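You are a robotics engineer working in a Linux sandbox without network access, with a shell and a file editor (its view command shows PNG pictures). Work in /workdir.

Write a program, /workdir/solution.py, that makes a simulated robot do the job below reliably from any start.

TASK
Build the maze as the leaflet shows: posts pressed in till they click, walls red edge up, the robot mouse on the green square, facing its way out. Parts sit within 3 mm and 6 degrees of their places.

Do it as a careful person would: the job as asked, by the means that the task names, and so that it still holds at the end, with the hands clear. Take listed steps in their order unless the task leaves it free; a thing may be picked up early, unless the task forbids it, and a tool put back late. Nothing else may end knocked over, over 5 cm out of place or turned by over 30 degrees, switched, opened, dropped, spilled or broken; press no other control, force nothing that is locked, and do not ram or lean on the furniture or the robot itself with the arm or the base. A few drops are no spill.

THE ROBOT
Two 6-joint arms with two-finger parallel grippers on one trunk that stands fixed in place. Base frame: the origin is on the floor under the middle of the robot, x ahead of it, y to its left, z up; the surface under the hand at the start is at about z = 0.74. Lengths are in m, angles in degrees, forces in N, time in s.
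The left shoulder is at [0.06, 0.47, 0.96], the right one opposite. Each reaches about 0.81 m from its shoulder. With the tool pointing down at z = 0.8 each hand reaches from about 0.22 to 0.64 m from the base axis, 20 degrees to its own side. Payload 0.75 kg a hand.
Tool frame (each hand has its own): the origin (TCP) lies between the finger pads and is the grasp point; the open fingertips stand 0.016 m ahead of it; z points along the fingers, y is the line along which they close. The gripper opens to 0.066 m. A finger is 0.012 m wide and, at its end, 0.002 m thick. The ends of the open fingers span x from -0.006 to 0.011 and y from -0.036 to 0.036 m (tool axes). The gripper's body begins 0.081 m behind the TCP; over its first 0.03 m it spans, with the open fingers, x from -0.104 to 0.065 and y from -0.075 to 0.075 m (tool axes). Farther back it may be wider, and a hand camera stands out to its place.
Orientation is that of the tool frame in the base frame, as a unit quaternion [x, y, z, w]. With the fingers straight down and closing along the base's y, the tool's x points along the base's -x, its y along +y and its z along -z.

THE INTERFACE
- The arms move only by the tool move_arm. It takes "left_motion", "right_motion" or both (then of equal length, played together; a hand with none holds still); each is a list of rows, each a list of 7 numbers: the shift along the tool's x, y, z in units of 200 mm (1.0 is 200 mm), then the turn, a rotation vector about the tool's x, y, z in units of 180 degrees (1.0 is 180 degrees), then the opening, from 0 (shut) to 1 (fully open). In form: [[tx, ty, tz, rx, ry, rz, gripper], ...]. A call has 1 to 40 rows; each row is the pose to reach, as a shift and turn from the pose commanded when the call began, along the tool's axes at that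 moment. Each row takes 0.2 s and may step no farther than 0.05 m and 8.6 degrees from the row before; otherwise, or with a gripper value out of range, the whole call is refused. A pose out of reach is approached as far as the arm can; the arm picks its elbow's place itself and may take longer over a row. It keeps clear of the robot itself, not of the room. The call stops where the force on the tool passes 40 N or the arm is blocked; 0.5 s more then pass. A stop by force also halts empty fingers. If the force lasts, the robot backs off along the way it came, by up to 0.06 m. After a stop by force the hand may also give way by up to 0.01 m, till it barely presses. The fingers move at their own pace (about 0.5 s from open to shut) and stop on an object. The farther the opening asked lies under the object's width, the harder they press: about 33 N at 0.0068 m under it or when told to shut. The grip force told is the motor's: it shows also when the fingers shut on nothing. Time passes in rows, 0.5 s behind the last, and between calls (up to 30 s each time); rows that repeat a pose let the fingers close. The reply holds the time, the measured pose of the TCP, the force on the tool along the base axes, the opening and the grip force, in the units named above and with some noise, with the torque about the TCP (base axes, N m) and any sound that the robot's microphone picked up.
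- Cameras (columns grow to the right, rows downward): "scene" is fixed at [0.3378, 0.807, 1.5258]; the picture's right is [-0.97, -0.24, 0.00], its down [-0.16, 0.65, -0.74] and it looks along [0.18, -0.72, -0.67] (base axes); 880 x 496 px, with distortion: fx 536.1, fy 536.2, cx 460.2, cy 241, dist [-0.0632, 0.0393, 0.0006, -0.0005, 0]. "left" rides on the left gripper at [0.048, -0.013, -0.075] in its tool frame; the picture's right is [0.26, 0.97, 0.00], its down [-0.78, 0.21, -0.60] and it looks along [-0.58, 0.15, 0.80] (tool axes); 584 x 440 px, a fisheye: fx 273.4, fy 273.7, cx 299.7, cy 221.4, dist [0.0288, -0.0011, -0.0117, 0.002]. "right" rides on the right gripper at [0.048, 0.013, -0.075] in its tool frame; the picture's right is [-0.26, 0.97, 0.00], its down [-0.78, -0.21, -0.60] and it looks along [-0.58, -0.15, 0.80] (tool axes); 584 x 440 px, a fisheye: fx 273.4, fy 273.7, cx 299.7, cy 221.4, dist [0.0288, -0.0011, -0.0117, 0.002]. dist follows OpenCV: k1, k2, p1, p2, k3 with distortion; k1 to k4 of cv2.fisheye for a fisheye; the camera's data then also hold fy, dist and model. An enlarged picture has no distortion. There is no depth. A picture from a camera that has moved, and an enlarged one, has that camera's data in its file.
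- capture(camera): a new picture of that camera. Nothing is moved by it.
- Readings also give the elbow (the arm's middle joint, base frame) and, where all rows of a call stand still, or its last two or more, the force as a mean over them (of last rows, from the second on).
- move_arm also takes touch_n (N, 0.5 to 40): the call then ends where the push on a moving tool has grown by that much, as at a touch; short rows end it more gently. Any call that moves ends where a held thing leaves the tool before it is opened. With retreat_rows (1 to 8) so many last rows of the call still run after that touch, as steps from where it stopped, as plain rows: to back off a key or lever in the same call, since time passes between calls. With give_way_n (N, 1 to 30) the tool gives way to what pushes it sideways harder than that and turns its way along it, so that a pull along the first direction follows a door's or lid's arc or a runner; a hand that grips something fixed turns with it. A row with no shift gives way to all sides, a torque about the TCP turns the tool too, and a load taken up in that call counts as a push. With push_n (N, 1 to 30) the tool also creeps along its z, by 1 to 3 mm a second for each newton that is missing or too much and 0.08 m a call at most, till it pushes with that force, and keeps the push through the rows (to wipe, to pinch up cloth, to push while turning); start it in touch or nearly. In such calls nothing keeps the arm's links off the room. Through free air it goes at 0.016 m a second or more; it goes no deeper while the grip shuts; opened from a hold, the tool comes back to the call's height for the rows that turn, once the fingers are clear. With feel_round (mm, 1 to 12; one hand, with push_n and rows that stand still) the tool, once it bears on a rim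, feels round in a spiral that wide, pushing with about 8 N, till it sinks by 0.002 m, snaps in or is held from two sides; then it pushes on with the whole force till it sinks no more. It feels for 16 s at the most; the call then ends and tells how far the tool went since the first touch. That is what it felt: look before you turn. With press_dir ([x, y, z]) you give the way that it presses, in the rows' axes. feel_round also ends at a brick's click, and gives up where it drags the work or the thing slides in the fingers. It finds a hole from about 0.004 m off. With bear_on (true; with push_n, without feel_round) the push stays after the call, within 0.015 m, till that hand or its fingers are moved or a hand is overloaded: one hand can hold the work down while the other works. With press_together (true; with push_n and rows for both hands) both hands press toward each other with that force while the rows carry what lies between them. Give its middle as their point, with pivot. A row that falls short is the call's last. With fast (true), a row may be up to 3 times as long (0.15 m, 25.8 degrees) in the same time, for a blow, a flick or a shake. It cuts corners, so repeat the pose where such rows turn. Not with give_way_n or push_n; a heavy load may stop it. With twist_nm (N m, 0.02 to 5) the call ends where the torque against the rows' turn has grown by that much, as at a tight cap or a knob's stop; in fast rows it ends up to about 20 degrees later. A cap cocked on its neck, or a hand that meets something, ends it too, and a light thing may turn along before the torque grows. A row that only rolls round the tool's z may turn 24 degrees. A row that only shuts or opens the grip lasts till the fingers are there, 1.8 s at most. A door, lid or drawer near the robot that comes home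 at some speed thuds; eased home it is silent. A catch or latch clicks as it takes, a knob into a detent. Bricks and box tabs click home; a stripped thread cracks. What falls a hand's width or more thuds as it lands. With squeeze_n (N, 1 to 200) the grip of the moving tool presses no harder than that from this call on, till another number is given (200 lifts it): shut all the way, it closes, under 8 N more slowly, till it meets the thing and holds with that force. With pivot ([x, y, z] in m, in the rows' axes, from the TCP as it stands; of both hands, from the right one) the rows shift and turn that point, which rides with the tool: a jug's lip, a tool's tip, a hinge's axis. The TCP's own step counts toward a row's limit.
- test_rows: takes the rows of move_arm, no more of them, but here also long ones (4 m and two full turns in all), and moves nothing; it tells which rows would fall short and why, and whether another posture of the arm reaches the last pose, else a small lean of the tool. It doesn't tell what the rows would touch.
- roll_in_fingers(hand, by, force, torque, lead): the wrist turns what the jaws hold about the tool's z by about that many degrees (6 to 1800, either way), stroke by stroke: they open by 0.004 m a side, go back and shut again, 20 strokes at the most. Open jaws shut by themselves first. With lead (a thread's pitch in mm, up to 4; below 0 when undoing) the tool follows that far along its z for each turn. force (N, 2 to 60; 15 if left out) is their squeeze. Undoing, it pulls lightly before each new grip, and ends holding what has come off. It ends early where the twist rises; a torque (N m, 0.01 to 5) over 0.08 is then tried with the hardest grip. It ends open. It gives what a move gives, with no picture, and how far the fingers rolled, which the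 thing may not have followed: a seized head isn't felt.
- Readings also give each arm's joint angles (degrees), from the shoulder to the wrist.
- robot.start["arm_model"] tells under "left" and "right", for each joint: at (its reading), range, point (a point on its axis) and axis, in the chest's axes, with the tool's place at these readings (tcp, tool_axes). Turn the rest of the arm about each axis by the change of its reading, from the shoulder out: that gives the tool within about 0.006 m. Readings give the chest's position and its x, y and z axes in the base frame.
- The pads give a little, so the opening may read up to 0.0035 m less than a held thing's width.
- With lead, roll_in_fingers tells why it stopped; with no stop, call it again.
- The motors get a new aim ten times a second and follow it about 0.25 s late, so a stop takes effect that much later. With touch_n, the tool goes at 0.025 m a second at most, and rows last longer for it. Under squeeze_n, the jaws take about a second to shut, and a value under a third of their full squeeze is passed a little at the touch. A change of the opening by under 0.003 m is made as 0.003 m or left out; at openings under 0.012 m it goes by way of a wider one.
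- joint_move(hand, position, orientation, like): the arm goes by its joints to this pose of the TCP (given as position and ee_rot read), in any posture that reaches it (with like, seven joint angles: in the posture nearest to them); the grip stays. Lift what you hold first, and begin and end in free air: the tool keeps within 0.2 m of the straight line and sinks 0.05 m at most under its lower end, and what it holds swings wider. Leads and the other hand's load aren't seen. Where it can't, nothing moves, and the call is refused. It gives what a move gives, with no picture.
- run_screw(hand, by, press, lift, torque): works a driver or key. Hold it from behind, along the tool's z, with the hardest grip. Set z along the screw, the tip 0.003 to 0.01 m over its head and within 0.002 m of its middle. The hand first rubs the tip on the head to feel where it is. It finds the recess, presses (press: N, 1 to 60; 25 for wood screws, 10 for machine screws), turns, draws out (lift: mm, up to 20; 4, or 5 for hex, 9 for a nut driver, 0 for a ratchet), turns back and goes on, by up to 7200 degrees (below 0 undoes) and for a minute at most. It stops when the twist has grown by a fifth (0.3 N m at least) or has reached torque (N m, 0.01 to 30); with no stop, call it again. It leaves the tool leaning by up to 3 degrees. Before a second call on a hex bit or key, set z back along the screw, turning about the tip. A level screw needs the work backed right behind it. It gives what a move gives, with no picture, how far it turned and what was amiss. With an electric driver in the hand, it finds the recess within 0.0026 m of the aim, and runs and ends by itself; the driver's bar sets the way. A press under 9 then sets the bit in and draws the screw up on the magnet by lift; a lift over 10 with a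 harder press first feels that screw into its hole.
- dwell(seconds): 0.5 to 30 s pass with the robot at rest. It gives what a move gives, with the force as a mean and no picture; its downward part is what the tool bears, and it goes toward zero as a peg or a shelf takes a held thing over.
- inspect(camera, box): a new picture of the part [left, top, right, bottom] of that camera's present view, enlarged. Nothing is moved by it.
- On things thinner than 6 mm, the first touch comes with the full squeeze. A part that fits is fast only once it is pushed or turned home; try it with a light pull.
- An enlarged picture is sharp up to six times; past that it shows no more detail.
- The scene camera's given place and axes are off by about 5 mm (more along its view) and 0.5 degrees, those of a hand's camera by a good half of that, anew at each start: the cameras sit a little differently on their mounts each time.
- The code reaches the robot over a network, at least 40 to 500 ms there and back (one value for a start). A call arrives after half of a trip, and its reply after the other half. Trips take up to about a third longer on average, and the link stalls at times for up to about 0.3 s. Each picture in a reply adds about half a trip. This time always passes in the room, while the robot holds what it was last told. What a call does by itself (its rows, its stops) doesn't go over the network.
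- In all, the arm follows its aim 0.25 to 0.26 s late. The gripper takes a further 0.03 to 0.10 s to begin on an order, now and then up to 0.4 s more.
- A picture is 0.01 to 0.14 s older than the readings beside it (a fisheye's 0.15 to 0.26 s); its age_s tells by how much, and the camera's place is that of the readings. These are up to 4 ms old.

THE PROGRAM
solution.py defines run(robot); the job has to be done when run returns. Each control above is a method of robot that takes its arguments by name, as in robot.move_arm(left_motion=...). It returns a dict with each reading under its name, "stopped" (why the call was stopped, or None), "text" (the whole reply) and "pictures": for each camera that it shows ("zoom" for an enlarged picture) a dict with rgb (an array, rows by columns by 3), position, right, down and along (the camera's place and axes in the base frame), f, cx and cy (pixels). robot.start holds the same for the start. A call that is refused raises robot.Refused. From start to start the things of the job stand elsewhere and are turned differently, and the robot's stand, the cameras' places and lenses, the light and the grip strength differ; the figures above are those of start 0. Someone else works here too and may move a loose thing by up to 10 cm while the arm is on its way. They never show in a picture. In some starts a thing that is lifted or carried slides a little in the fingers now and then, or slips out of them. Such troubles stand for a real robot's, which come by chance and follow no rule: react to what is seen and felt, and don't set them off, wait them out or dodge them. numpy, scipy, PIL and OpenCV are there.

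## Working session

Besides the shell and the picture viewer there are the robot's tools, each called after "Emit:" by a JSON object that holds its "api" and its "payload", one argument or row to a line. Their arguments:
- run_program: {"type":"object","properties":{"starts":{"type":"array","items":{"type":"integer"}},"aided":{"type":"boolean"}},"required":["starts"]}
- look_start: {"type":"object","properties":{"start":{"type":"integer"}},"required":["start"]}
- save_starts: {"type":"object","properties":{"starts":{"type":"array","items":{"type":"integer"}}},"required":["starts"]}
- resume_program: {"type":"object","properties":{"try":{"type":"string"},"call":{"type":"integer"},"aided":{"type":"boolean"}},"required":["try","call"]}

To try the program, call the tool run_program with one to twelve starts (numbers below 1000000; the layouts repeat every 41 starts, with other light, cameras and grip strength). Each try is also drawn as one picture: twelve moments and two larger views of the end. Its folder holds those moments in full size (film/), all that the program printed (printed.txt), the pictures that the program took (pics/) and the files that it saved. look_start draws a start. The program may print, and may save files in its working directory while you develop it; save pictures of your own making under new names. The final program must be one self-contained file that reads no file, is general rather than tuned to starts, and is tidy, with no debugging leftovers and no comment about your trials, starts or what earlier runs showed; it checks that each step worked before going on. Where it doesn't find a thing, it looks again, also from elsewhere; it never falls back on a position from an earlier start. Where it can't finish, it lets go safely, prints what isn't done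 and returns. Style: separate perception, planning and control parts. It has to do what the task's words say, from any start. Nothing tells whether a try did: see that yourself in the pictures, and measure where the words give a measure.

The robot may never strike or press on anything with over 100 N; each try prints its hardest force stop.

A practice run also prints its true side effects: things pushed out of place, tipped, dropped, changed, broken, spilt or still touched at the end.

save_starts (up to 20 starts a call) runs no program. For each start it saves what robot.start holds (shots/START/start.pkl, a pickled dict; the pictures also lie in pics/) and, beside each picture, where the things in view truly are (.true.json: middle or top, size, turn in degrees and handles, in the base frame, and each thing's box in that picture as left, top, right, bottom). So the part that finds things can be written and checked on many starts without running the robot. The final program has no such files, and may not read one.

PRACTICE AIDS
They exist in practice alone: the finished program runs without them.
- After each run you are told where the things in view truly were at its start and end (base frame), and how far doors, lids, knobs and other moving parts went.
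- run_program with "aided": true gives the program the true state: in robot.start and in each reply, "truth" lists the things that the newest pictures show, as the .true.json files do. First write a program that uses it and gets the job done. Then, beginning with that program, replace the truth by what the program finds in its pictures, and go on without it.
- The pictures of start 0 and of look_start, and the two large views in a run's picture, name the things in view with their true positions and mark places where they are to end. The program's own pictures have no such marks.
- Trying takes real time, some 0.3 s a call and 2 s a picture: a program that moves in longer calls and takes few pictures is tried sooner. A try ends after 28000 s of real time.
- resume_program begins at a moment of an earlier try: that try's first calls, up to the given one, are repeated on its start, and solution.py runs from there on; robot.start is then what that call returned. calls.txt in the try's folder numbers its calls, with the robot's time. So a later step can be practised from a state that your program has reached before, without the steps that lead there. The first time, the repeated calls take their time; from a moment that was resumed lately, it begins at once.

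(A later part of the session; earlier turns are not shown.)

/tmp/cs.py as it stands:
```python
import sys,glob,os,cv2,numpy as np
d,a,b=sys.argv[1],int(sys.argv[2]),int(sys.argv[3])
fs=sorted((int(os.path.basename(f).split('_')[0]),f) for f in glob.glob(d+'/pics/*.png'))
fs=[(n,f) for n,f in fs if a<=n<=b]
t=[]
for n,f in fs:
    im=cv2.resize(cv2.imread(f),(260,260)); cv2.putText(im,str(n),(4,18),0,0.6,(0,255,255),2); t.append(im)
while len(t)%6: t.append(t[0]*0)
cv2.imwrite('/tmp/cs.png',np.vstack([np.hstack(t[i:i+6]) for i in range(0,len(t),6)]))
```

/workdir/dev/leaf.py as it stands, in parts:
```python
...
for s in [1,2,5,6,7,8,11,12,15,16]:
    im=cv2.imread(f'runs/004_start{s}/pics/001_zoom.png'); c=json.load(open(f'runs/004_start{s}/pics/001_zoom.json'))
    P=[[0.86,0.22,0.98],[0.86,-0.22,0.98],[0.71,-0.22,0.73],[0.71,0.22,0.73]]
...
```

View /tmp/cs.png

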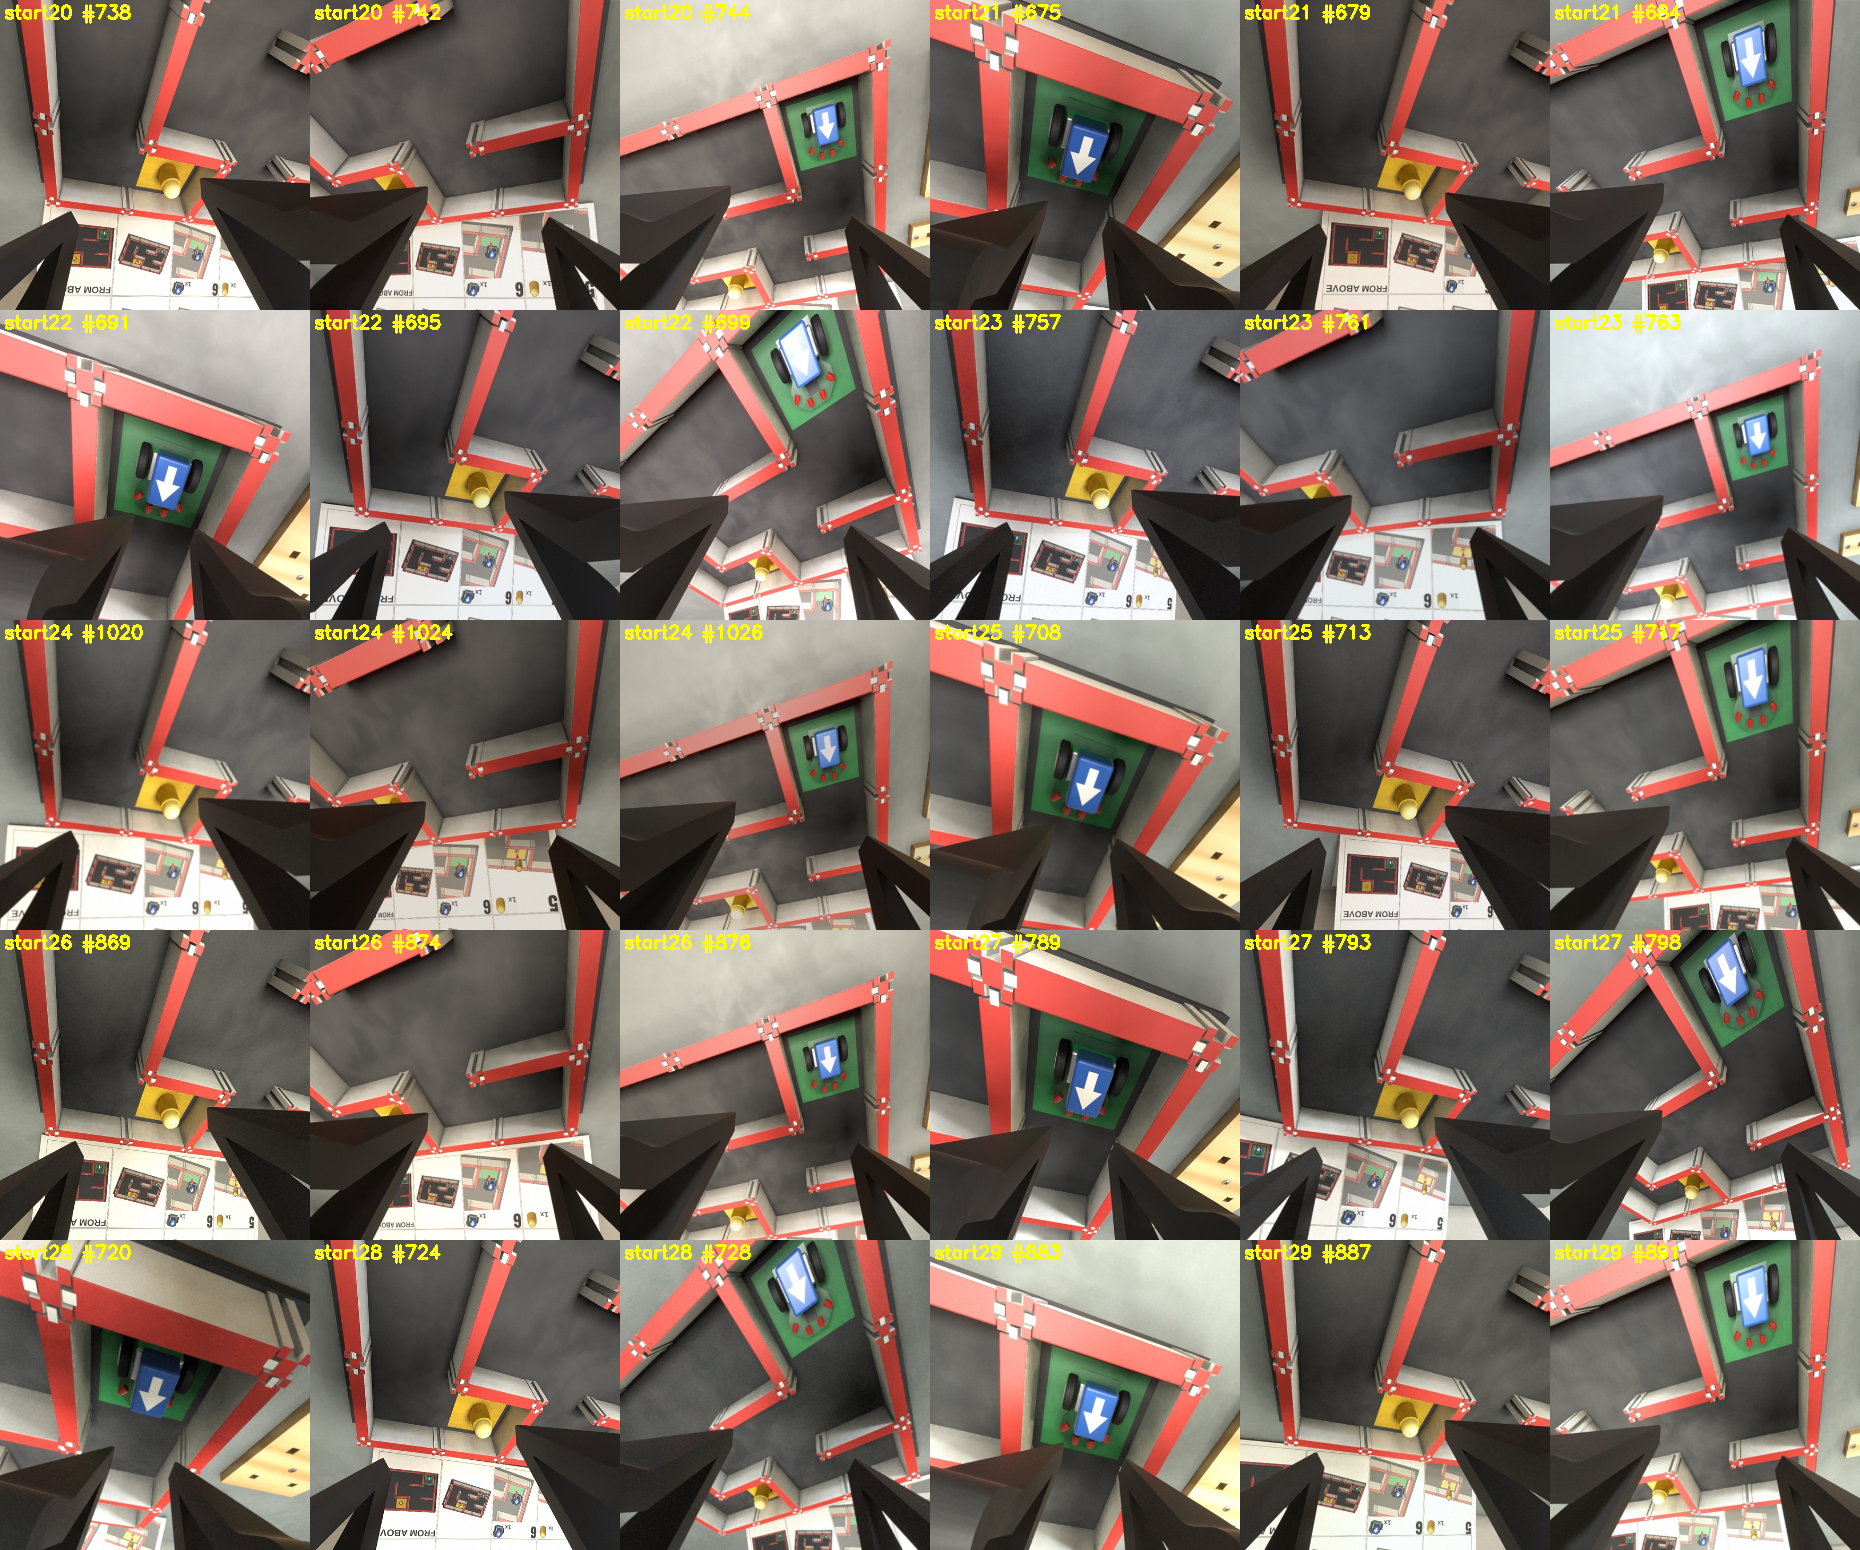

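Emit:
{"api": "run_program", "payload": {
  "starts": [30,31,32,33,34,35]
}}

```text
start 30: the program ran to its end; ended at 1274 s after 790 calls; force stops 0; side effects: none; picture: runs/074_start30/film.png
truly, at the start (base frame, m): maze wall middle [0.395, -0.282, 0.76], turned -56.0 degrees; maze wall middle [0.457, -0.291, 0.76], turned -106.0 degrees; maze wall middle [0.521, -0.327, 0.76], turned -84.0 degrees; maze wall middle [0.72, -0.308, 0.76], turned -80.0 degrees; maze wall middle [0.613, -0.323, 0.76], turned -80.0 degrees; maze wall middle [0.76, -0.305, 0.76], turned -81.0 degrees; goal beacon middle [0.645, 0.265, 0.77], turned 90.0 degrees; robot mouse middle [0.542, 0.4, 0.756], turned -67.0 degrees; maze post middle [0.455, 0.325, 0.768], turned -90.0 degrees; maze post middle [0.505, 0.325, 0.768], turned -90.0 degrees; maze post middle [0.555, 0.325, 0.768], turned -90.0 degrees; maze post middle [0.455, 0.275, 0.768], turned -90.0 degrees; maze post middle [0.505, 0.275, 0.768], turned -90.0 degrees; maze post middle [0.555, 0.275, 0.768], turned -90.0 degrees
truly, at the end (base frame, m): maze wall middle [0.47, 0.09, 0.772], turned -180.0 degrees; maze wall middle [0.605, 0.135, 0.772], turned -90.0 degrees; maze wall middle [0.515, 0.045, 0.772], turned -90.0 degrees; maze wall middle [0.605, -0.045, 0.772], turned -90.0 degrees; maze wall middle [0.65, 0.0, 0.772], turned 0.0 degrees; maze wall middle [0.56, -0.09, 0.772], turned 180.0 degrees; goal beacon middle [0.65, -0.045, 0.77], turned 19.0 degrees; robot mouse middle [0.471, 0.134, 0.768], turned -90.0 degrees; maze post middle [0.515, 0.09, 0.768], turned -90.0 degrees; maze post middle [0.515, 0.0, 0.768], turned -92.0 degrees; maze post middle [0.515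, -0.09, 0.768], turned 179.0 degrees; maze post middle [0.605, 0.0, 0.768], turned 180.0 degrees; maze post middle [0.605, 0.09, 0.768], turned 0.0 degrees; maze post middle [0.605, -0.09, 0.768], turned -91.0 degrees
The maze is built.

start 31: the program ran to its end; ended at 1051 s after 712 calls; force stops 0; side effects: none; picture: runs/074_start31/film.png
truly, at the start (base frame, m): maze wall middle [0.36, -0.219, 0.76], turned -99.0 degrees; maze wall middle [0.473, -0.334, 0.76], turned -77.0 degrees; maze wall middle [0.42, -0.3, 0.76], turned -96.0 degrees; maze wall middle [0.543, -0.346, 0.76], turned -72.0 degrees; maze wall middle [0.625, -0.325, 0.76], turned -82.0 degrees; maze wall middle [0.731, -0.325, 0.76], turned -101.0 degrees; goal beacon middle [0.645, 0.265, 0.77], turned 90.0 degrees; robot mouse middle [0.609, 0.368, 0.756], turned -104.0 degrees; maze post middle [0.455, 0.325, 0.768], turned -90.0 degrees; maze post middle [0.505, 0.325, 0.768], turned -90.0 degrees; maze post middle [0.555, 0.325, 0.768], turned -90.0 degrees; maze post middle [0.455, 0.275, 0.768], turned -90.0 degrees; maze post middle [0.505, 0.275, 0.768], turned -90.0 degrees; maze post middle [0.555, 0.275, 0.768], turned -90.0 degrees
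truly, at the end (base frame, m): maze wall middle [0.65, 0.0, 0.772], turned 180.0 degrees; maze wall middle [0.47, 0.09, 0.772], turned 0.0 degrees; maze wall middle [0.605, 0.135, 0.772], turned -90.0 degrees; maze wall middle [0.515, 0.045, 0.772], turned 90.0 degrees; maze wall middle [0.605, -0.045, 0.772], turned -90.0 degrees; maze wall middle [0.56, -0.09, 0.772], turned 180.0 degrees; goal beacon middle [0.65, -0.045, 0.77], turned 2.0 degrees; robot mouse middle [0.47, 0.135, 0.768], turned -91.0 degrees; maze post middle [0.515, 0.09, 0.768], turned 0.0 degrees; maze post middle [0.515, 0.0, 0.768], turned -90.0 degrees; maze post middle [0.515, -0.09, 0.768], turned -91.0 degrees; maze post middle [0.605, 0.0, 0.768], turned 180.0 degrees; maze post middle [0.605, 0.09, 0.768], turned 0.0 degrees; maze post middle [0.605, -0.09, 0.768], turned -91.0 degrees
post at (1, 1): the post has slid in the fingers
The maze is built.

start 32: the program ran to its end; ended at 1146 s after 808 calls; force stops 0; side effects: none; picture: runs/074_start32/film.png
truly, at the start (base frame, m): maze wall middle [0.358, -0.169, 0.76], turned -119.0 degrees; maze wall middle [0.388, -0.285, 0.76], turned -85.0 degrees; maze wall middle [0.499, -0.303, 0.76], turned -71.0 degrees; maze wall middle [0.561, -0.318, 0.76], turned -106.0 degrees; maze wall middle [0.643, -0.307, 0.76], turned -103.0 degrees; maze wall middle [0.69, -0.279, 0.76], turned -89.0 degrees; goal beacon middle [0.645, 0.265, 0.77], turned 90.0 degrees; robot mouse middle [0.735, 0.291, 0.756], turned -48.0 degrees; maze post middle [0.455, 0.325, 0.768], turned -90.0 degrees; maze post middle [0.505, 0.325, 0.768], turned -90.0 degrees; maze post middle [0.555, 0.325, 0.768], turned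 -90.0 degrees; maze post middle [0.455, 0.275, 0.768], turned -90.0 degrees; maze post middle [0.505, 0.275, 0.768], turned -90.0 degrees; maze post middle [0.555, 0.275, 0.768], turned -90.0 degrees
truly, at the end (base frame, m): maze wall middle [0.65, 0.001, 0.772], turned 0.0 degrees; maze wall middle [0.47, 0.09, 0.772], turned 0.0 degrees; maze wall middle [0.515, 0.045, 0.772], turned -90.0 degrees; maze wall middle [0.605, 0.135, 0.772], turned -91.0 degrees; maze wall middle [0.605, -0.045, 0.772], turned -90.0 degrees; maze wall middle [0.56, -0.09, 0.772], turned 180.0 degrees; goal beacon middle [0.65, -0.046, 0.77], turned 16.0 degrees; robot mouse middle [0.471, 0.135, 0.768], turned -91.0 degrees; maze post middle [0.515, 0.09, 0.768], turned 0.0 degrees; maze post middle [0.515, 0.0, 0.768], turned -90.0 degrees; maze post middle [0.515, -0.09, 0.768], turned -89.0 degrees; maze post middle [0.605, 0.0, 0.768], turned -180.0 degrees; maze post middle [0.605, 0.09, 0.768], turned 0.0 degrees; maze post middle [0.605, -0.09, 0.768], turned 180.0 degrees
post at (2, 1): the post has slid in the fingers
The maze is built.

start 33: the program ran to its end; ended at 1039 s after 690 calls; force stops 0; side effects: none; picture: runs/074_start33/film.png
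truly, at the start (base frame, m): maze wall middle [0.399, -0.328, 0.76], turned -97.0 degrees; maze wall middle [0.433, -0.28, 0.76], turned -91.0 degrees; maze wall middle [0.516, -0.323, 0.76], turned -96.0 degrees; maze wall middle [0.57, -0.291, 0.76], turned -69.0 degrees; maze wall middle [0.613, -0.323, 0.76], turned -90.0 degrees; maze wall middle [0.701, -0.299, 0.76], turned -99.0 degrees; goal beacon middle [0.645, 0.265, 0.77], turned 90.0 degrees; robot mouse middle [0.729, 0.314, 0.756], turned -69.0 degrees; maze post middle [0.455, 0.325, 0.768], turned -90.0 degrees; maze post middle [0.505, 0.325, 0.768], turned -90.0 degrees; maze post middle [0.555, 0.325, 0.768], turned -90.0 degrees; maze post middle [0.455, 0.275, 0.768], turned -90.0 degrees; maze post middle [0.505, 0.275, 0.768], turned -90.0 degrees; maze post middle [0.555, 0.275, 0.768], turned -90.0 degrees
truly, at the end (base frame, m): maze wall middle [0.515, 0.045, 0.772], turned -89.0 degrees; maze wall middle [0.47, 0.09, 0.772], turned 0.0 degrees; maze wall middle [0.605, 0.135, 0.772], turned -90.0 degrees; maze wall middle [0.605, -0.045, 0.772], turned 90.0 degrees; maze wall middle [0.65, 0.0, 0.772], turned -180.0 degrees; maze wall middle [0.56, -0.089, 0.772], turned -180.0 degrees; goal beacon middle [0.65, -0.045, 0.77], turned -48.0 degrees; robot mouse middle [0.471, 0.135, 0.768], turned -92.0 degrees; maze post middle [0.515, 0.09, 0.768], turned 0.0 degrees; maze post middle [0.515, 0.0, 0.768], turned -90.0 degrees; maze post middle [0.515, -0.09, 0.768], turned 180.0 degrees; maze post middle [0.605, 0.0, 0.768], turned 180.0 degrees; maze post middle [0.605, 0.09, 0.768], turned 2.0 degrees; maze post middle [0.605, -0.09, 0.768], turned 0.0 degrees
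post at (1, 1): the post has slid in the fingers
The maze is built.

start 34: the program ran to its end; ended at 2051 s after 981 calls; force stops 0; side effects: none; picture: runs/074_start34/film.png
truly, at the start (base frame, m): maze wall middle [0.402, -0.298, 0.76], turned -88.0 degrees; maze wall middle [0.48, -0.303, 0.76], turned -83.0 degrees; maze wall middle [0.549, -0.341, 0.76], turned -91.0 degrees; maze wall middle [0.579, -0.283, 0.76], turned -91.0 degrees; maze wall middle [0.621, -0.311, 0.76], turned -78.0 degrees; maze wall middle [0.702, -0.333, 0.76], turned -93.0 degrees; goal beacon middle [0.645, 0.265, 0.77], turned 90.0 degrees; robot mouse middle [0.681, 0.343, 0.756], turned -77.0 degrees; maze post middle [0.455, 0.325, 0.768], turned -90.0 degrees; maze post middle [0.505, 0.325, 0.768], turned -90.0 degrees; maze post middle [0.555, 0.325, 0.768], turned -90.0 degrees; maze post middle [0.455, 0.275, 0.768], turned -90.0 degrees; maze post middle [0.505, 0.275, 0.768], turned -90.0 degrees; maze post middle [0.555, 0.275, 0.768], turned -90.0 degrees
truly, at the end (base frame, m): maze wall middle [0.651, -0.012, 0.772], turned 150.0 degrees; maze wall middle [0.47, 0.09, 0.772], turned 0.0 degrees; maze wall middle [0.515, 0.045, 0.772], turned -91.0 degrees; maze wall middle [0.605, 0.135, 0.772], turned -90.0 degrees; maze wall middle [0.621, -0.311, 0.76], turned -78.0 degrees; maze wall middle [0.702, -0.333, 0.76], turned -93.0 degrees; goal beacon middle [0.645, 0.265, 0.77], turned 90.0 degrees; robot mouse middle [0.681, 0.343, 0.756], turned -77.0 degrees; maze post middle [0.515, 0.09, 0.768], turned -1.0 degrees; maze post middle [0.515, 0.0, 0.768], turned -90.0 degrees; maze post middle [0.515, -0.09, 0.768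], turned -89.0 degrees; maze post middle [0.605, 0.0, 0.768], turned 178.0 degrees; maze post middle [0.605, 0.09, 0.768], turned 1.0 degrees; maze post middle [0.605, -0.09, 0.768], turned 179.0 degrees
wall from (2, 2) to (2, 3): the wall is not where it was put
wall from (2, 2) to (2, 3): the right hand has no good hold of the wall
wall from (2, 2) to (2, 3): the right hand has no good hold of the wall
wall from (2, 2) to (2, 3): the right hand has no good hold of the wall
wall from (2, 2) to (2, 3): the right hand has no good hold of the wall
wall from (2, 2) to (2, 3): the right hand has no good hold of the wall
wall from (2, 2) to (2, 3): the right hand has no good hold of the wall
wall from (2, 2) to (2, 3): the right hand has no good hold of the wall
wall from (2, 2) to (2, 3): the right hand has no good hold of the wall
wall from (2, 2) to (2, 3): the right hand has no good hold of the wall
wall from (2, 2) to (2, 3): the right hand has no good hold of the wall
wall from (2, 2) to (2, 3): the right hand has no good hold of the wall
wall from (2, 2) to (2, 3): the right hand has no good hold of the wall
wall from (2, 2) to (2, 3): the right hand has no good hold of the wall
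wall from (2, 2) to (2, 3): the right hand has no good hold of the wall
wall from (2, 2) to (2, 3): the right hand has no good hold of the wall
wall from (2, 2) to (2, 3): the right hand has no good hold of the wall
wall from (2, 2) to (2, 3): the wall has been moved
wall from (2, 2) to (2, 3): no hand gets at the wall
wall from (2, 2) to (2, 3): no hand gets at the wall
wall from (2, 2) to (2, 3): no hand gets at the wall
Giving up: no hand gets at the wall
Not done: wall from (2, 2) to (2, 3), wall from (2, 2) to (3, 2), wall from (3, 1) to (3, 2), beacon on the gold square, mouse on the green square

start 35: the program ran to its end; ended at 1203 s after 767 calls; force stops 0; side effects: none; picture: runs/074_start35/film.png
truly, at the start (base frame, m): maze wall middle [0.338, -0.173, 0.76], turned -88.0 degrees; maze wall middle [0.455, -0.316, 0.76], turned -107.0 degrees; maze wall middle [0.531, -0.315, 0.76], turned -110.0 degrees; maze wall middle [0.581, -0.282, 0.76], turned -96.0 degrees; maze wall middle [0.751, -0.271, 0.76], turned -74.0 degrees; maze wall middle [0.639, -0.285, 0.76], turned -103.0 degrees; goal beacon middle [0.645, 0.265, 0.77], turned 90.0 degrees; robot mouse middle [0.641, 0.343, 0.756], turned -65.0 degrees; maze post middle [0.455, 0.325, 0.768], turned -90.0 degrees; maze post middle [0.505, 0.325, 0.768], turned -90.0 degrees; maze post middle [0.555, 0.325, 0.768], turned -90.0 degrees; maze post middle [0.455, 0.275, 0.768], turned -90.0 degrees; maze post middle [0.505, 0.275, 0.768], turned -90.0 degrees; maze post middle [0.555, 0.275, 0.768], turned -90.0 degrees
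truly, at the end (base frame, m): maze wall middle [0.605, 0.135, 0.772], turned -90.0 degrees; maze wall middle [0.605, -0.045, 0.772], turned -90.0 degrees; maze wall middle [0.47, 0.09, 0.772], turned 0.0 degrees; maze wall middle [0.515, 0.045, 0.772], turned -90.0 degrees; maze wall middle [0.56, -0.09, 0.772], turned 0.0 degrees; maze wall middle [0.65, 0.0, 0.772], turned 0.0 degrees; goal beacon middle [0.65, -0.045, 0.77], turned 6.0 degrees; robot mouse middle [0.471, 0.134, 0.768], turned -90.0 degrees; maze post middle [0.515, 0.09, 0.768], turned 0.0 degrees; maze post middle [0.515, 0.0, 0.768], turned -90.0 degrees; maze post middle [0.515, -0.09, 0.768], turned -180.0 degrees; maze post middle [0.605, 0.0, 0.768], turned -180.0 degrees; maze post middle [0.605, 0.09, 0.768], turned -2.0 degrees; maze post middle [0.605, -0.09, 0.768], turned 178.0 degrees
wall from (1, 1) to (2, 1): the right arm was held up: stopped in row 4 (right hand): the held thing left the tool; the commanded pose is now the measured one
wall from (2, 2) to (3, 2): the right arm was held up: stopped in row 4 (right hand): the held thing left the tool; the commanded pose is now the measured one
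The maze is built.
```

```bash
cd /workdir; ls runs/074_start34/pics | grep png | sort -n | tr '\n' ' ' | sed 's/_zoom.png//g' | cut -c 300-; ls runs/074_start34/film
```

```text
ght.png 062 064_right.png 065 068_right.png 069 072_right.png 073 076_right.png 077 082 085 090 092 095 100 110 113 124 129 139 142 154 171 181 183 196 215 224 227 237 242 251 254 264 279 289 291 303 317 326 328 341 358 368 370 380 396 405 407 409 418 423 431 433 435 456 461 469 471 473 493 495 503 505 508 518 522 530 533 549 553 562 564 566 570 572 593 595 613 615 618 623 627 629 640 642 644 657 660 662 664 666 668 678 681 683 685 687 689 691 695 700 702 715 720 722 736 749 753 755 769 783 798 802 804 806 820 835 839 843 857 871 884 896 910 925 929 933 949 961 974 987 1002 1007 1011 1016 1018 1020 1023 1025 1027 1030 1032 1034 1036 1038 1041 1043 1045 1047 
00_0s.png
01_55s.png
02_107s.png
03_205s.png
04_316s.png
05_486s.png
06_714s.png
07_880s.png
08_1085s.png
09_1415s.png
10_1749s.png
11_2051s.png
```

View /workdir/runs/074_start34/film.png

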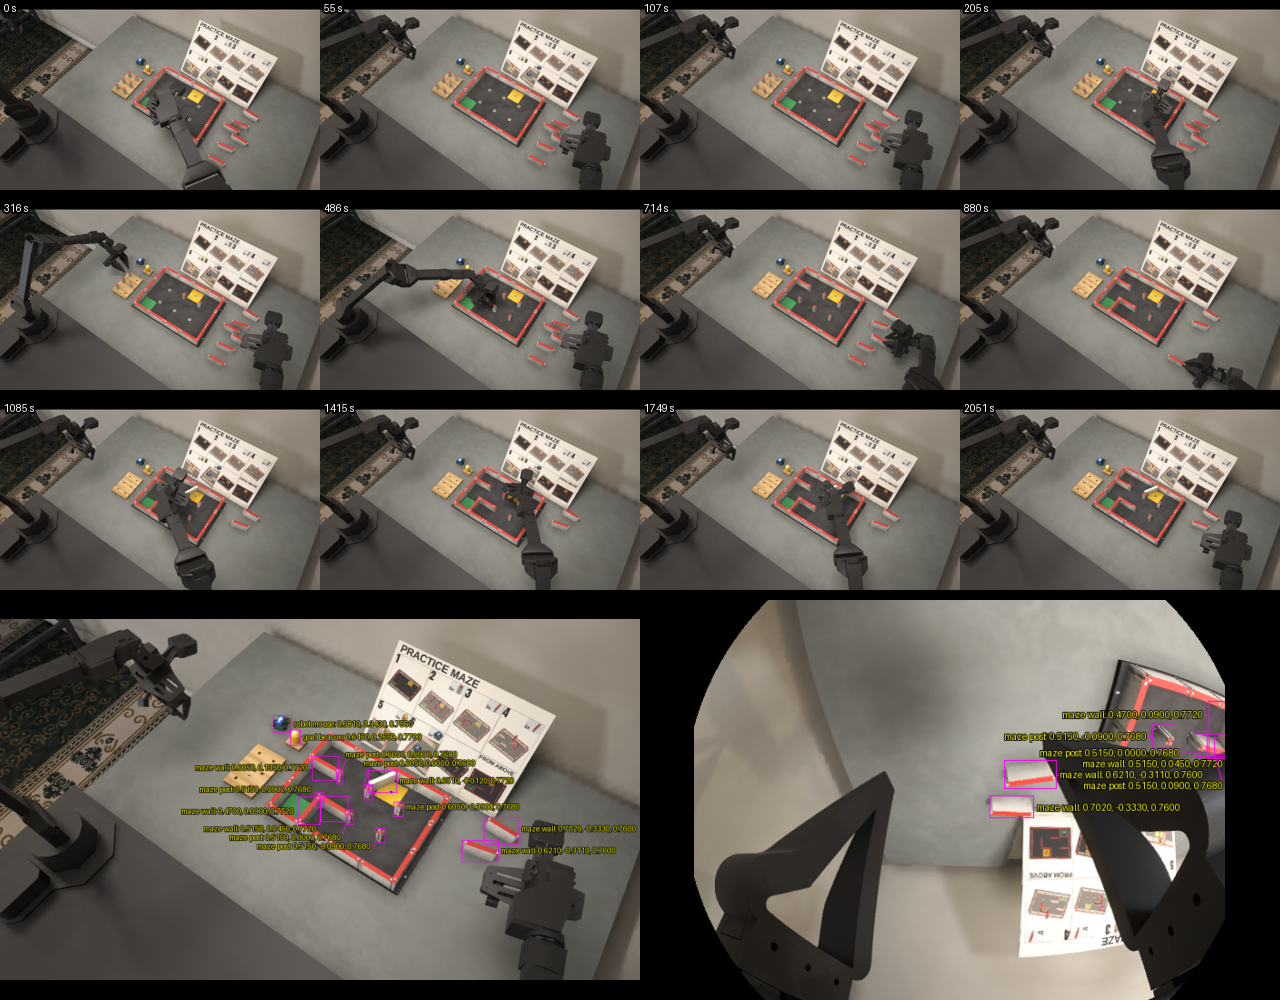

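```bash
cd /workdir; python3 /tmp/cs.py runs/074_start34 560 722
```

```text
(no output)
```

View /tmp/cs.png

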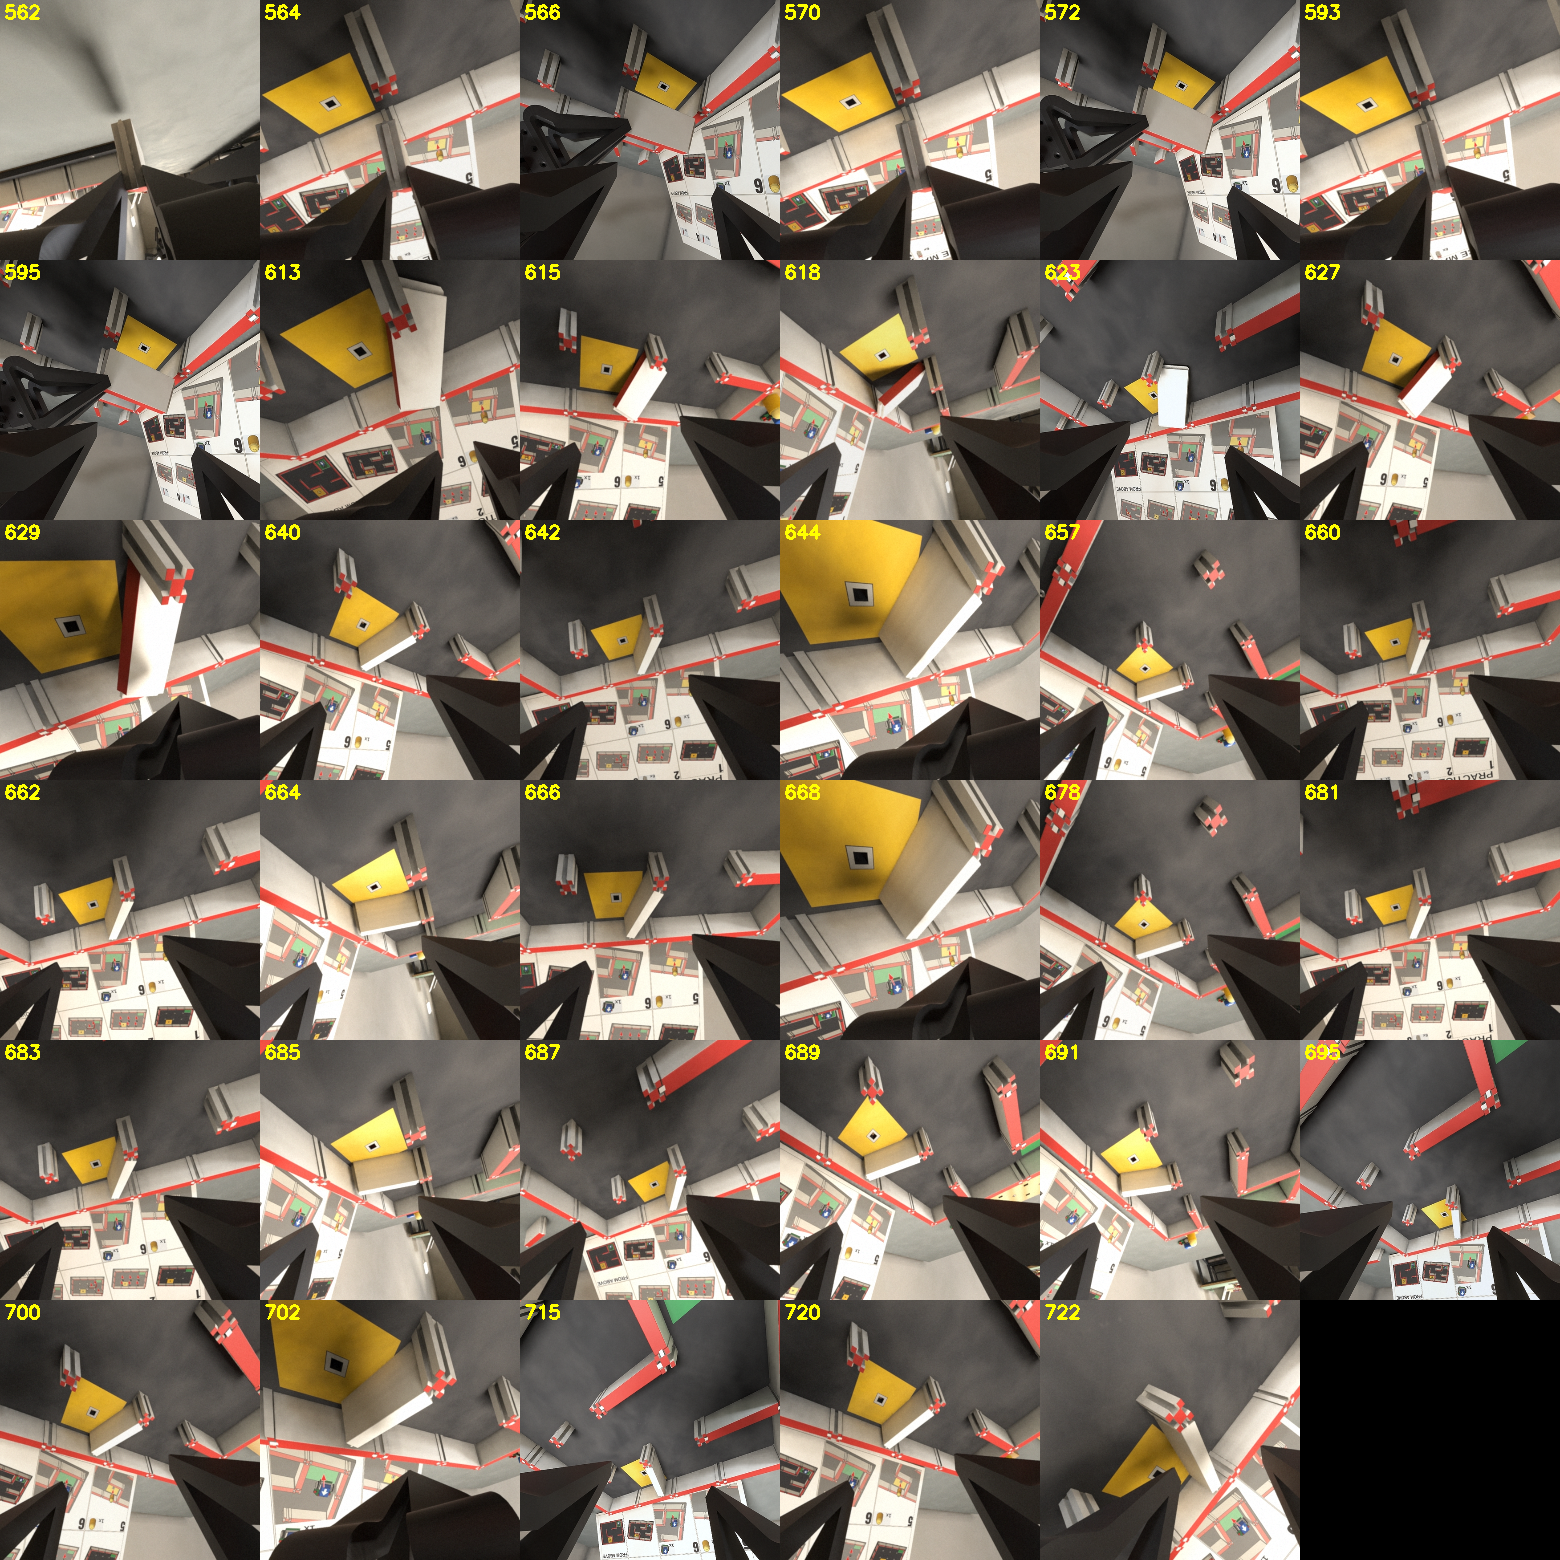

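```bash
cd /workdir && cp solution.py dev/final_072.py && rm -rf dev/src_074 && cp -r src dev/src_074 && python3 dev/build.py dev && grep -n "def feel_in" -B45 -A75 src/50_control.py
```

```text
183-            ends = self.friction.follow(self.q, aims)
184-            misses = (here + (ends - self.q) @ effect.T - goal) @ weights
185-            slack = 0.5 * onward * (drag - np.sign(ONWARD) * (aims - ends - sag))[:, 1:3]
186-            best = trials[(np.hstack([misses, slack, 0.03 * trials]) ** 2).sum(1).argmin()]
187-            span /= 4
188-        self.play([self.shifted(best)], rest=int(np.abs(best).max() > 1.5 * DEG), free=free)
189-
190-    def grip(self, opening):
191-        self.opening = opening
192-        self.play([self.aim], rest=1, free=False)
193-
194-    def miss(self, point, goal):
195-        """Where a point on the tool is, seen from the goal: outward, sideways and up."""
196-        return self.bearings(goal) @ (apply(self.tool, point) - goal)
197-
198-    def settle(self, point, goal, tolerance, tries=6):
199-        """Steer until a point on the tool is near enough to the goal."""
200-        for _ in range(tries):
201-            trace('   miss', self.miss(point, goal) / MM)  # dbg
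202-            if np.linalg.norm(self.miss(point, goal)) < tolerance:
203-                return
204-            self.steer(point, goal)
205-
206-    def descend(self, point, goal, tolerance):
207-        """Bring a point on the tool down to the goal, slanting onward all the way."""
208-        axes = self.bearings(goal)
209-        out, _, height = self.miss(point, goal)
210-        trace('   from', self.miss(point, goal) / MM)  # dbg
211-        if out > 0.5 * MM:
212-            height = max(height, 12 * MM)
213-            self.steer(point, goal + [-3 * MM - SLANT * height, 0, height + 3 * MM] @ axes)
214-            trace('   back', self.miss(point, goal) / MM)  # dbg
215-        while height > 0:
216-            height = max(0.5 * height - 1.5 * MM, 0)
217-            self.steer(point, goal + [-SLANT * height, 0, height] @ axes, True)
218-            trace('   down', height / MM, self.miss(point, goal) / MM)  # dbg
219-            if self.miss(point, goal)[2] > height + 7.5 * MM:
220-                raise Trouble(f"the {self.name} hand has met something on its way down")
221-        for _ in range(3):
222-            out, side, height = self.miss(point, goal)
223-            if abs(side) < tolerance and out > -1.5 * MM and height < 1.5 * MM:
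224-                break
225-            self.steer(point, goal + [max(out, 0), 0, min(height, 0)] @ axes, True)
226-            trace('   fix', self.miss(point, goal) / MM)  # dbg
227-
228:    def feel_in(self, point, mouth, peg):
229-        """Drag a point outward over the mouth of a hole, bearing lightly, till it drops in.
230-
231-        A peg that has caught in the mouth is pressed harder, since dragging on would tip it.
232-        """
233-        axes, before = self.bearings(mouth), self.miss(point, mouth)[2]
234-        target, bearing, surface = np.array([-2 * MM, 0]), 2.5 * MM, -0.5 * MM
235-        for _ in range(12):
236-            self.steer(point, mouth + np.r_[target, min(before, 0) - bearing] @ axes, True, free=False)
237-            miss = self.miss(point, mouth)
238-            trace('   feel', target / MM, miss / MM, axes @ self.force, bearing / MM)  # dbg
239-            if miss[2] < -2.8 * MM:
240-                return True
241-            if peg and miss[2] < surface - 0.6 * MM:
242-                target, bearing = miss[:2] + [0.3 * MM, 0], bearing + 3 * MM
243-            elif miss[2] < min(before, 0) - 0.5 * MM:
244-                target = miss[:2]
245-            else:
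246-                target = np.array([max(target[0], miss[0] - 0.5 * MM) + 1 * MM, 0])
247-            before, surface = miss[2], np.clip(miss[2], surface, 0.3 * MM)
248-            if target[0] > 3.5 * MM or bearing > 12 * MM:
249-                break
250-        return False
251-
252-    def sink(self, point, level, stride):
253-        """Lower a guided point straight down to a level.  Returns how far above it that ends."""
254-        stalls, here = 0, apply(self.tool, point)
255-        while here[2] > level + 0.7 * MM and stalls < 3:
256-            before = here[2]
257-            self.steer(point, np.r_[here[:2], max(here[2] - stride, level) - stalls * 3 * MM], True, free=False)
258-            here = apply(self.tool, point)
259-            stalls += here[2] > before - 0.7 * MM
260-            trace('   sink', (here - [0, 0, level]) / MM, self.force)  # dbg
261-            if here[2] < level + 2 * MM and stalls:
262-                break
263-        if stalls > 1:
264-            self.steer(point, here, free=False)
265-        return here[2] - level
266-
267-    def draw(self, point, heights):
268-        """Lift a guided point straight up, in steps.  Returns how far it rose."""
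269-        start = apply(self.tool, point)
270-        for height in heights:
271-            self.steer(point, start + height * EZ, free=False)
272-            trace('   draw', self.miss(point, start) / MM, self.force)  # dbg
273-        return self.miss(point, start)[2]
274-
275-    def glide(self, goal, pace=0.02, rest=0, lead=None):
276-        """Move the tool to the goal along a straight line."""
277-        start, q, path = self.tool, self.q, []
278-        gap = gap6(goal, start)
279-        count = 1 + int(max(np.linalg.norm(gap[:3]) / pace, np.linalg.norm(gap[3:]) / 0.1))
280-        for share in np.arange(1, count + 1) / count:
281-            q = self.solve(nudged(start, share * gap), q)[0]
282-            path.append(q)
283-        self.travel(path, pace, rest, lead)
284-
285-    def lead(self, point, force, q):
286-        """How far the joints' aims must lie beyond q for a point on the tool to press with the force."""
287-        T, J = self.model.forward(q)
288-        return force @ (J[:3] + np.cross(J[3:].T, T[:3, :3] @ point).T) / Friction.STIFFNESS
289-
290-    def push(self, point, force, q):
291-        lead, (sag, drag) = self.lead(point, force, q), self.friction.band(q)
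292-        self.play([q + sag + lead + drag * np.tanh(3 * lead / drag)], 0.01, 1, False)
293-
294-    def picture(self, point=None, half=150):
295-        """A picture from this hand's camera, enlarged around the point if one is given."""
296-        if point is None:
297-            view = View(self.robot.capture(camera=self.name)["pictures"][self.name])
298-        else:
299-            centre = self.lens.project(apply(inv(self.model.camera(self.q)), point)[None])[0]
300-            centre = np.clip(centre, half, self.picture_size - half)
301-            window = [int(v) for v in np.r_[centre - half, centre + half]]
302-            view = View(self.robot.inspect(camera=self.name, box=window)["pictures"]["zoom"])
303-        self.q = self.chain.angles(view.told @ inv(self.model.told_mount), self.q, 0.03 * DEG)
```

Emit:
{"api": "run_program", "payload": {
  "starts": [34,35],
  "aided": true
}}

```text
start 34: the program ran to its end; ended at 1278 s after 720 calls; force stops 0; side effects: none; picture: runs/075_start34/film.png
truly, at the start (base frame, m): maze wall middle [0.402, -0.298, 0.76], turned -88.0 degrees; maze wall middle [0.48, -0.303, 0.76], turned -83.0 degrees; maze wall middle [0.549, -0.341, 0.76], turned -91.0 degrees; maze wall middle [0.579, -0.283, 0.76], turned -91.0 degrees; maze wall middle [0.621, -0.311, 0.76], turned -78.0 degrees; maze wall middle [0.702, -0.333, 0.76], turned -93.0 degrees; goal beacon middle [0.645, 0.265, 0.77], turned 90.0 degrees; robot mouse middle [0.681, 0.343, 0.756], turned -77.0 degrees; maze post middle [0.455, 0.325, 0.768], turned -90.0 degrees; maze post middle [0.505, 0.325, 0.768], turned -90.0 degrees; maze post middle [0.555, 0.325, 0.768], turned -90.0 degrees; maze post middle [0.455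, 0.275, 0.768], turned -90.0 degrees; maze post middle [0.505, 0.275, 0.768], turned -90.0 degrees; maze post middle [0.555, 0.275, 0.768], turned -90.0 degrees
truly, at the end (base frame, m): maze wall middle [0.65, 0.0, 0.772], turned -180.0 degrees; maze wall middle [0.47, 0.09, 0.772], turned 0.0 degrees; maze wall middle [0.515, 0.045, 0.772], turned -90.0 degrees; maze wall middle [0.605, 0.135, 0.772], turned -90.0 degrees; maze wall middle [0.606, -0.045, 0.772], turned -90.0 degrees; maze wall middle [0.56, -0.089, 0.772], turned 180.0 degrees; goal beacon middle [0.65, -0.045, 0.77], turned -18.0 degrees; robot mouse middle [0.471, 0.134, 0.768], turned -90.0 degrees; maze post middle [0.515, 0.09, 0.768], turned 0.0 degrees; maze post middle [0.515, 0.0, 0.768], turned -89.0 degrees; maze post middle [0.515, -0.09, 0.768], turned -89.0 degrees; maze post middle [0.605, 0.0, 0.768], turned -180.0 degrees; maze post middle [0.605, 0.09, 0.768], turned 0.0 degrees; maze post middle [0.605, -0.09, 0.768], turned 179.0 degrees
wall from (2, 2) to (2, 3): the wall has slid in the fingers
The maze is built.

start 35: the program ran to its end; ended at 1197 s after 748 calls; force stops 0; side effects: none; picture: runs/075_start35/film.png
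truly, at the start (base frame, m): maze wall middle [0.338, -0.173, 0.76], turned -88.0 degrees; maze wall middle [0.455, -0.316, 0.76], turned -107.0 degrees; maze wall middle [0.531, -0.315, 0.76], turned -110.0 degrees; maze wall middle [0.581, -0.282, 0.76], turned -96.0 degrees; maze wall middle [0.751, -0.271, 0.76], turned -74.0 degrees; maze wall middle [0.639, -0.285, 0.76], turned -103.0 degrees; goal beacon middle [0.645, 0.265, 0.77], turned 90.0 degrees; robot mouse middle [0.641, 0.343, 0.756], turned -65.0 degrees; maze post middle [0.455, 0.325, 0.768], turned -90.0 degrees; maze post middle [0.505, 0.325, 0.768], turned -90.0 degrees; maze post middle [0.555, 0.325, 0.768], turned -90.0 degrees; maze post middle [0.455, 0.275, 0.768], turned -90.0 degrees; maze post middle [0.505, 0.275, 0.768], turned -90.0 degrees; maze post middle [0.555, 0.275, 0.768], turned -90.0 degrees
truly, at the end (base frame, m): maze wall middle [0.605, 0.135, 0.772], turned -90.0 degrees; maze wall middle [0.605, -0.045, 0.772], turned -90.0 degrees; maze wall middle [0.47, 0.09, 0.772], turned 0.0 degrees; maze wall middle [0.515, 0.045, 0.772], turned -90.0 degrees; maze wall middle [0.56, -0.09, 0.772], turned 0.0 degrees; maze wall middle [0.65, 0.0, 0.772], turned 180.0 degrees; goal beacon middle [0.65, -0.045, 0.77], turned 20.0 degrees; robot mouse middle [0.471, 0.133, 0.768], turned -90.0 degrees; maze post middle [0.515, 0.09, 0.768], turned 0.0 degrees; maze post middle [0.515, 0.0, 0.768], turned -92.0 degrees; maze post middle [0.515, -0.09, 0.768], turned -180.0 degrees; maze post middle [0.605, 0.0, 0.768], turned 180.0 degrees; maze post middle [0.605, 0.09, 0.768], turned 1.0 degrees; maze post middle [0.605, -0.09, 0.768], turned 180.0 degrees
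post at (2, 1): the post has slid in the fingers
beacon on the gold square: the beacon has been moved
mouse on the green square: the mouse does not hang right in the left hand
The maze is built.
```

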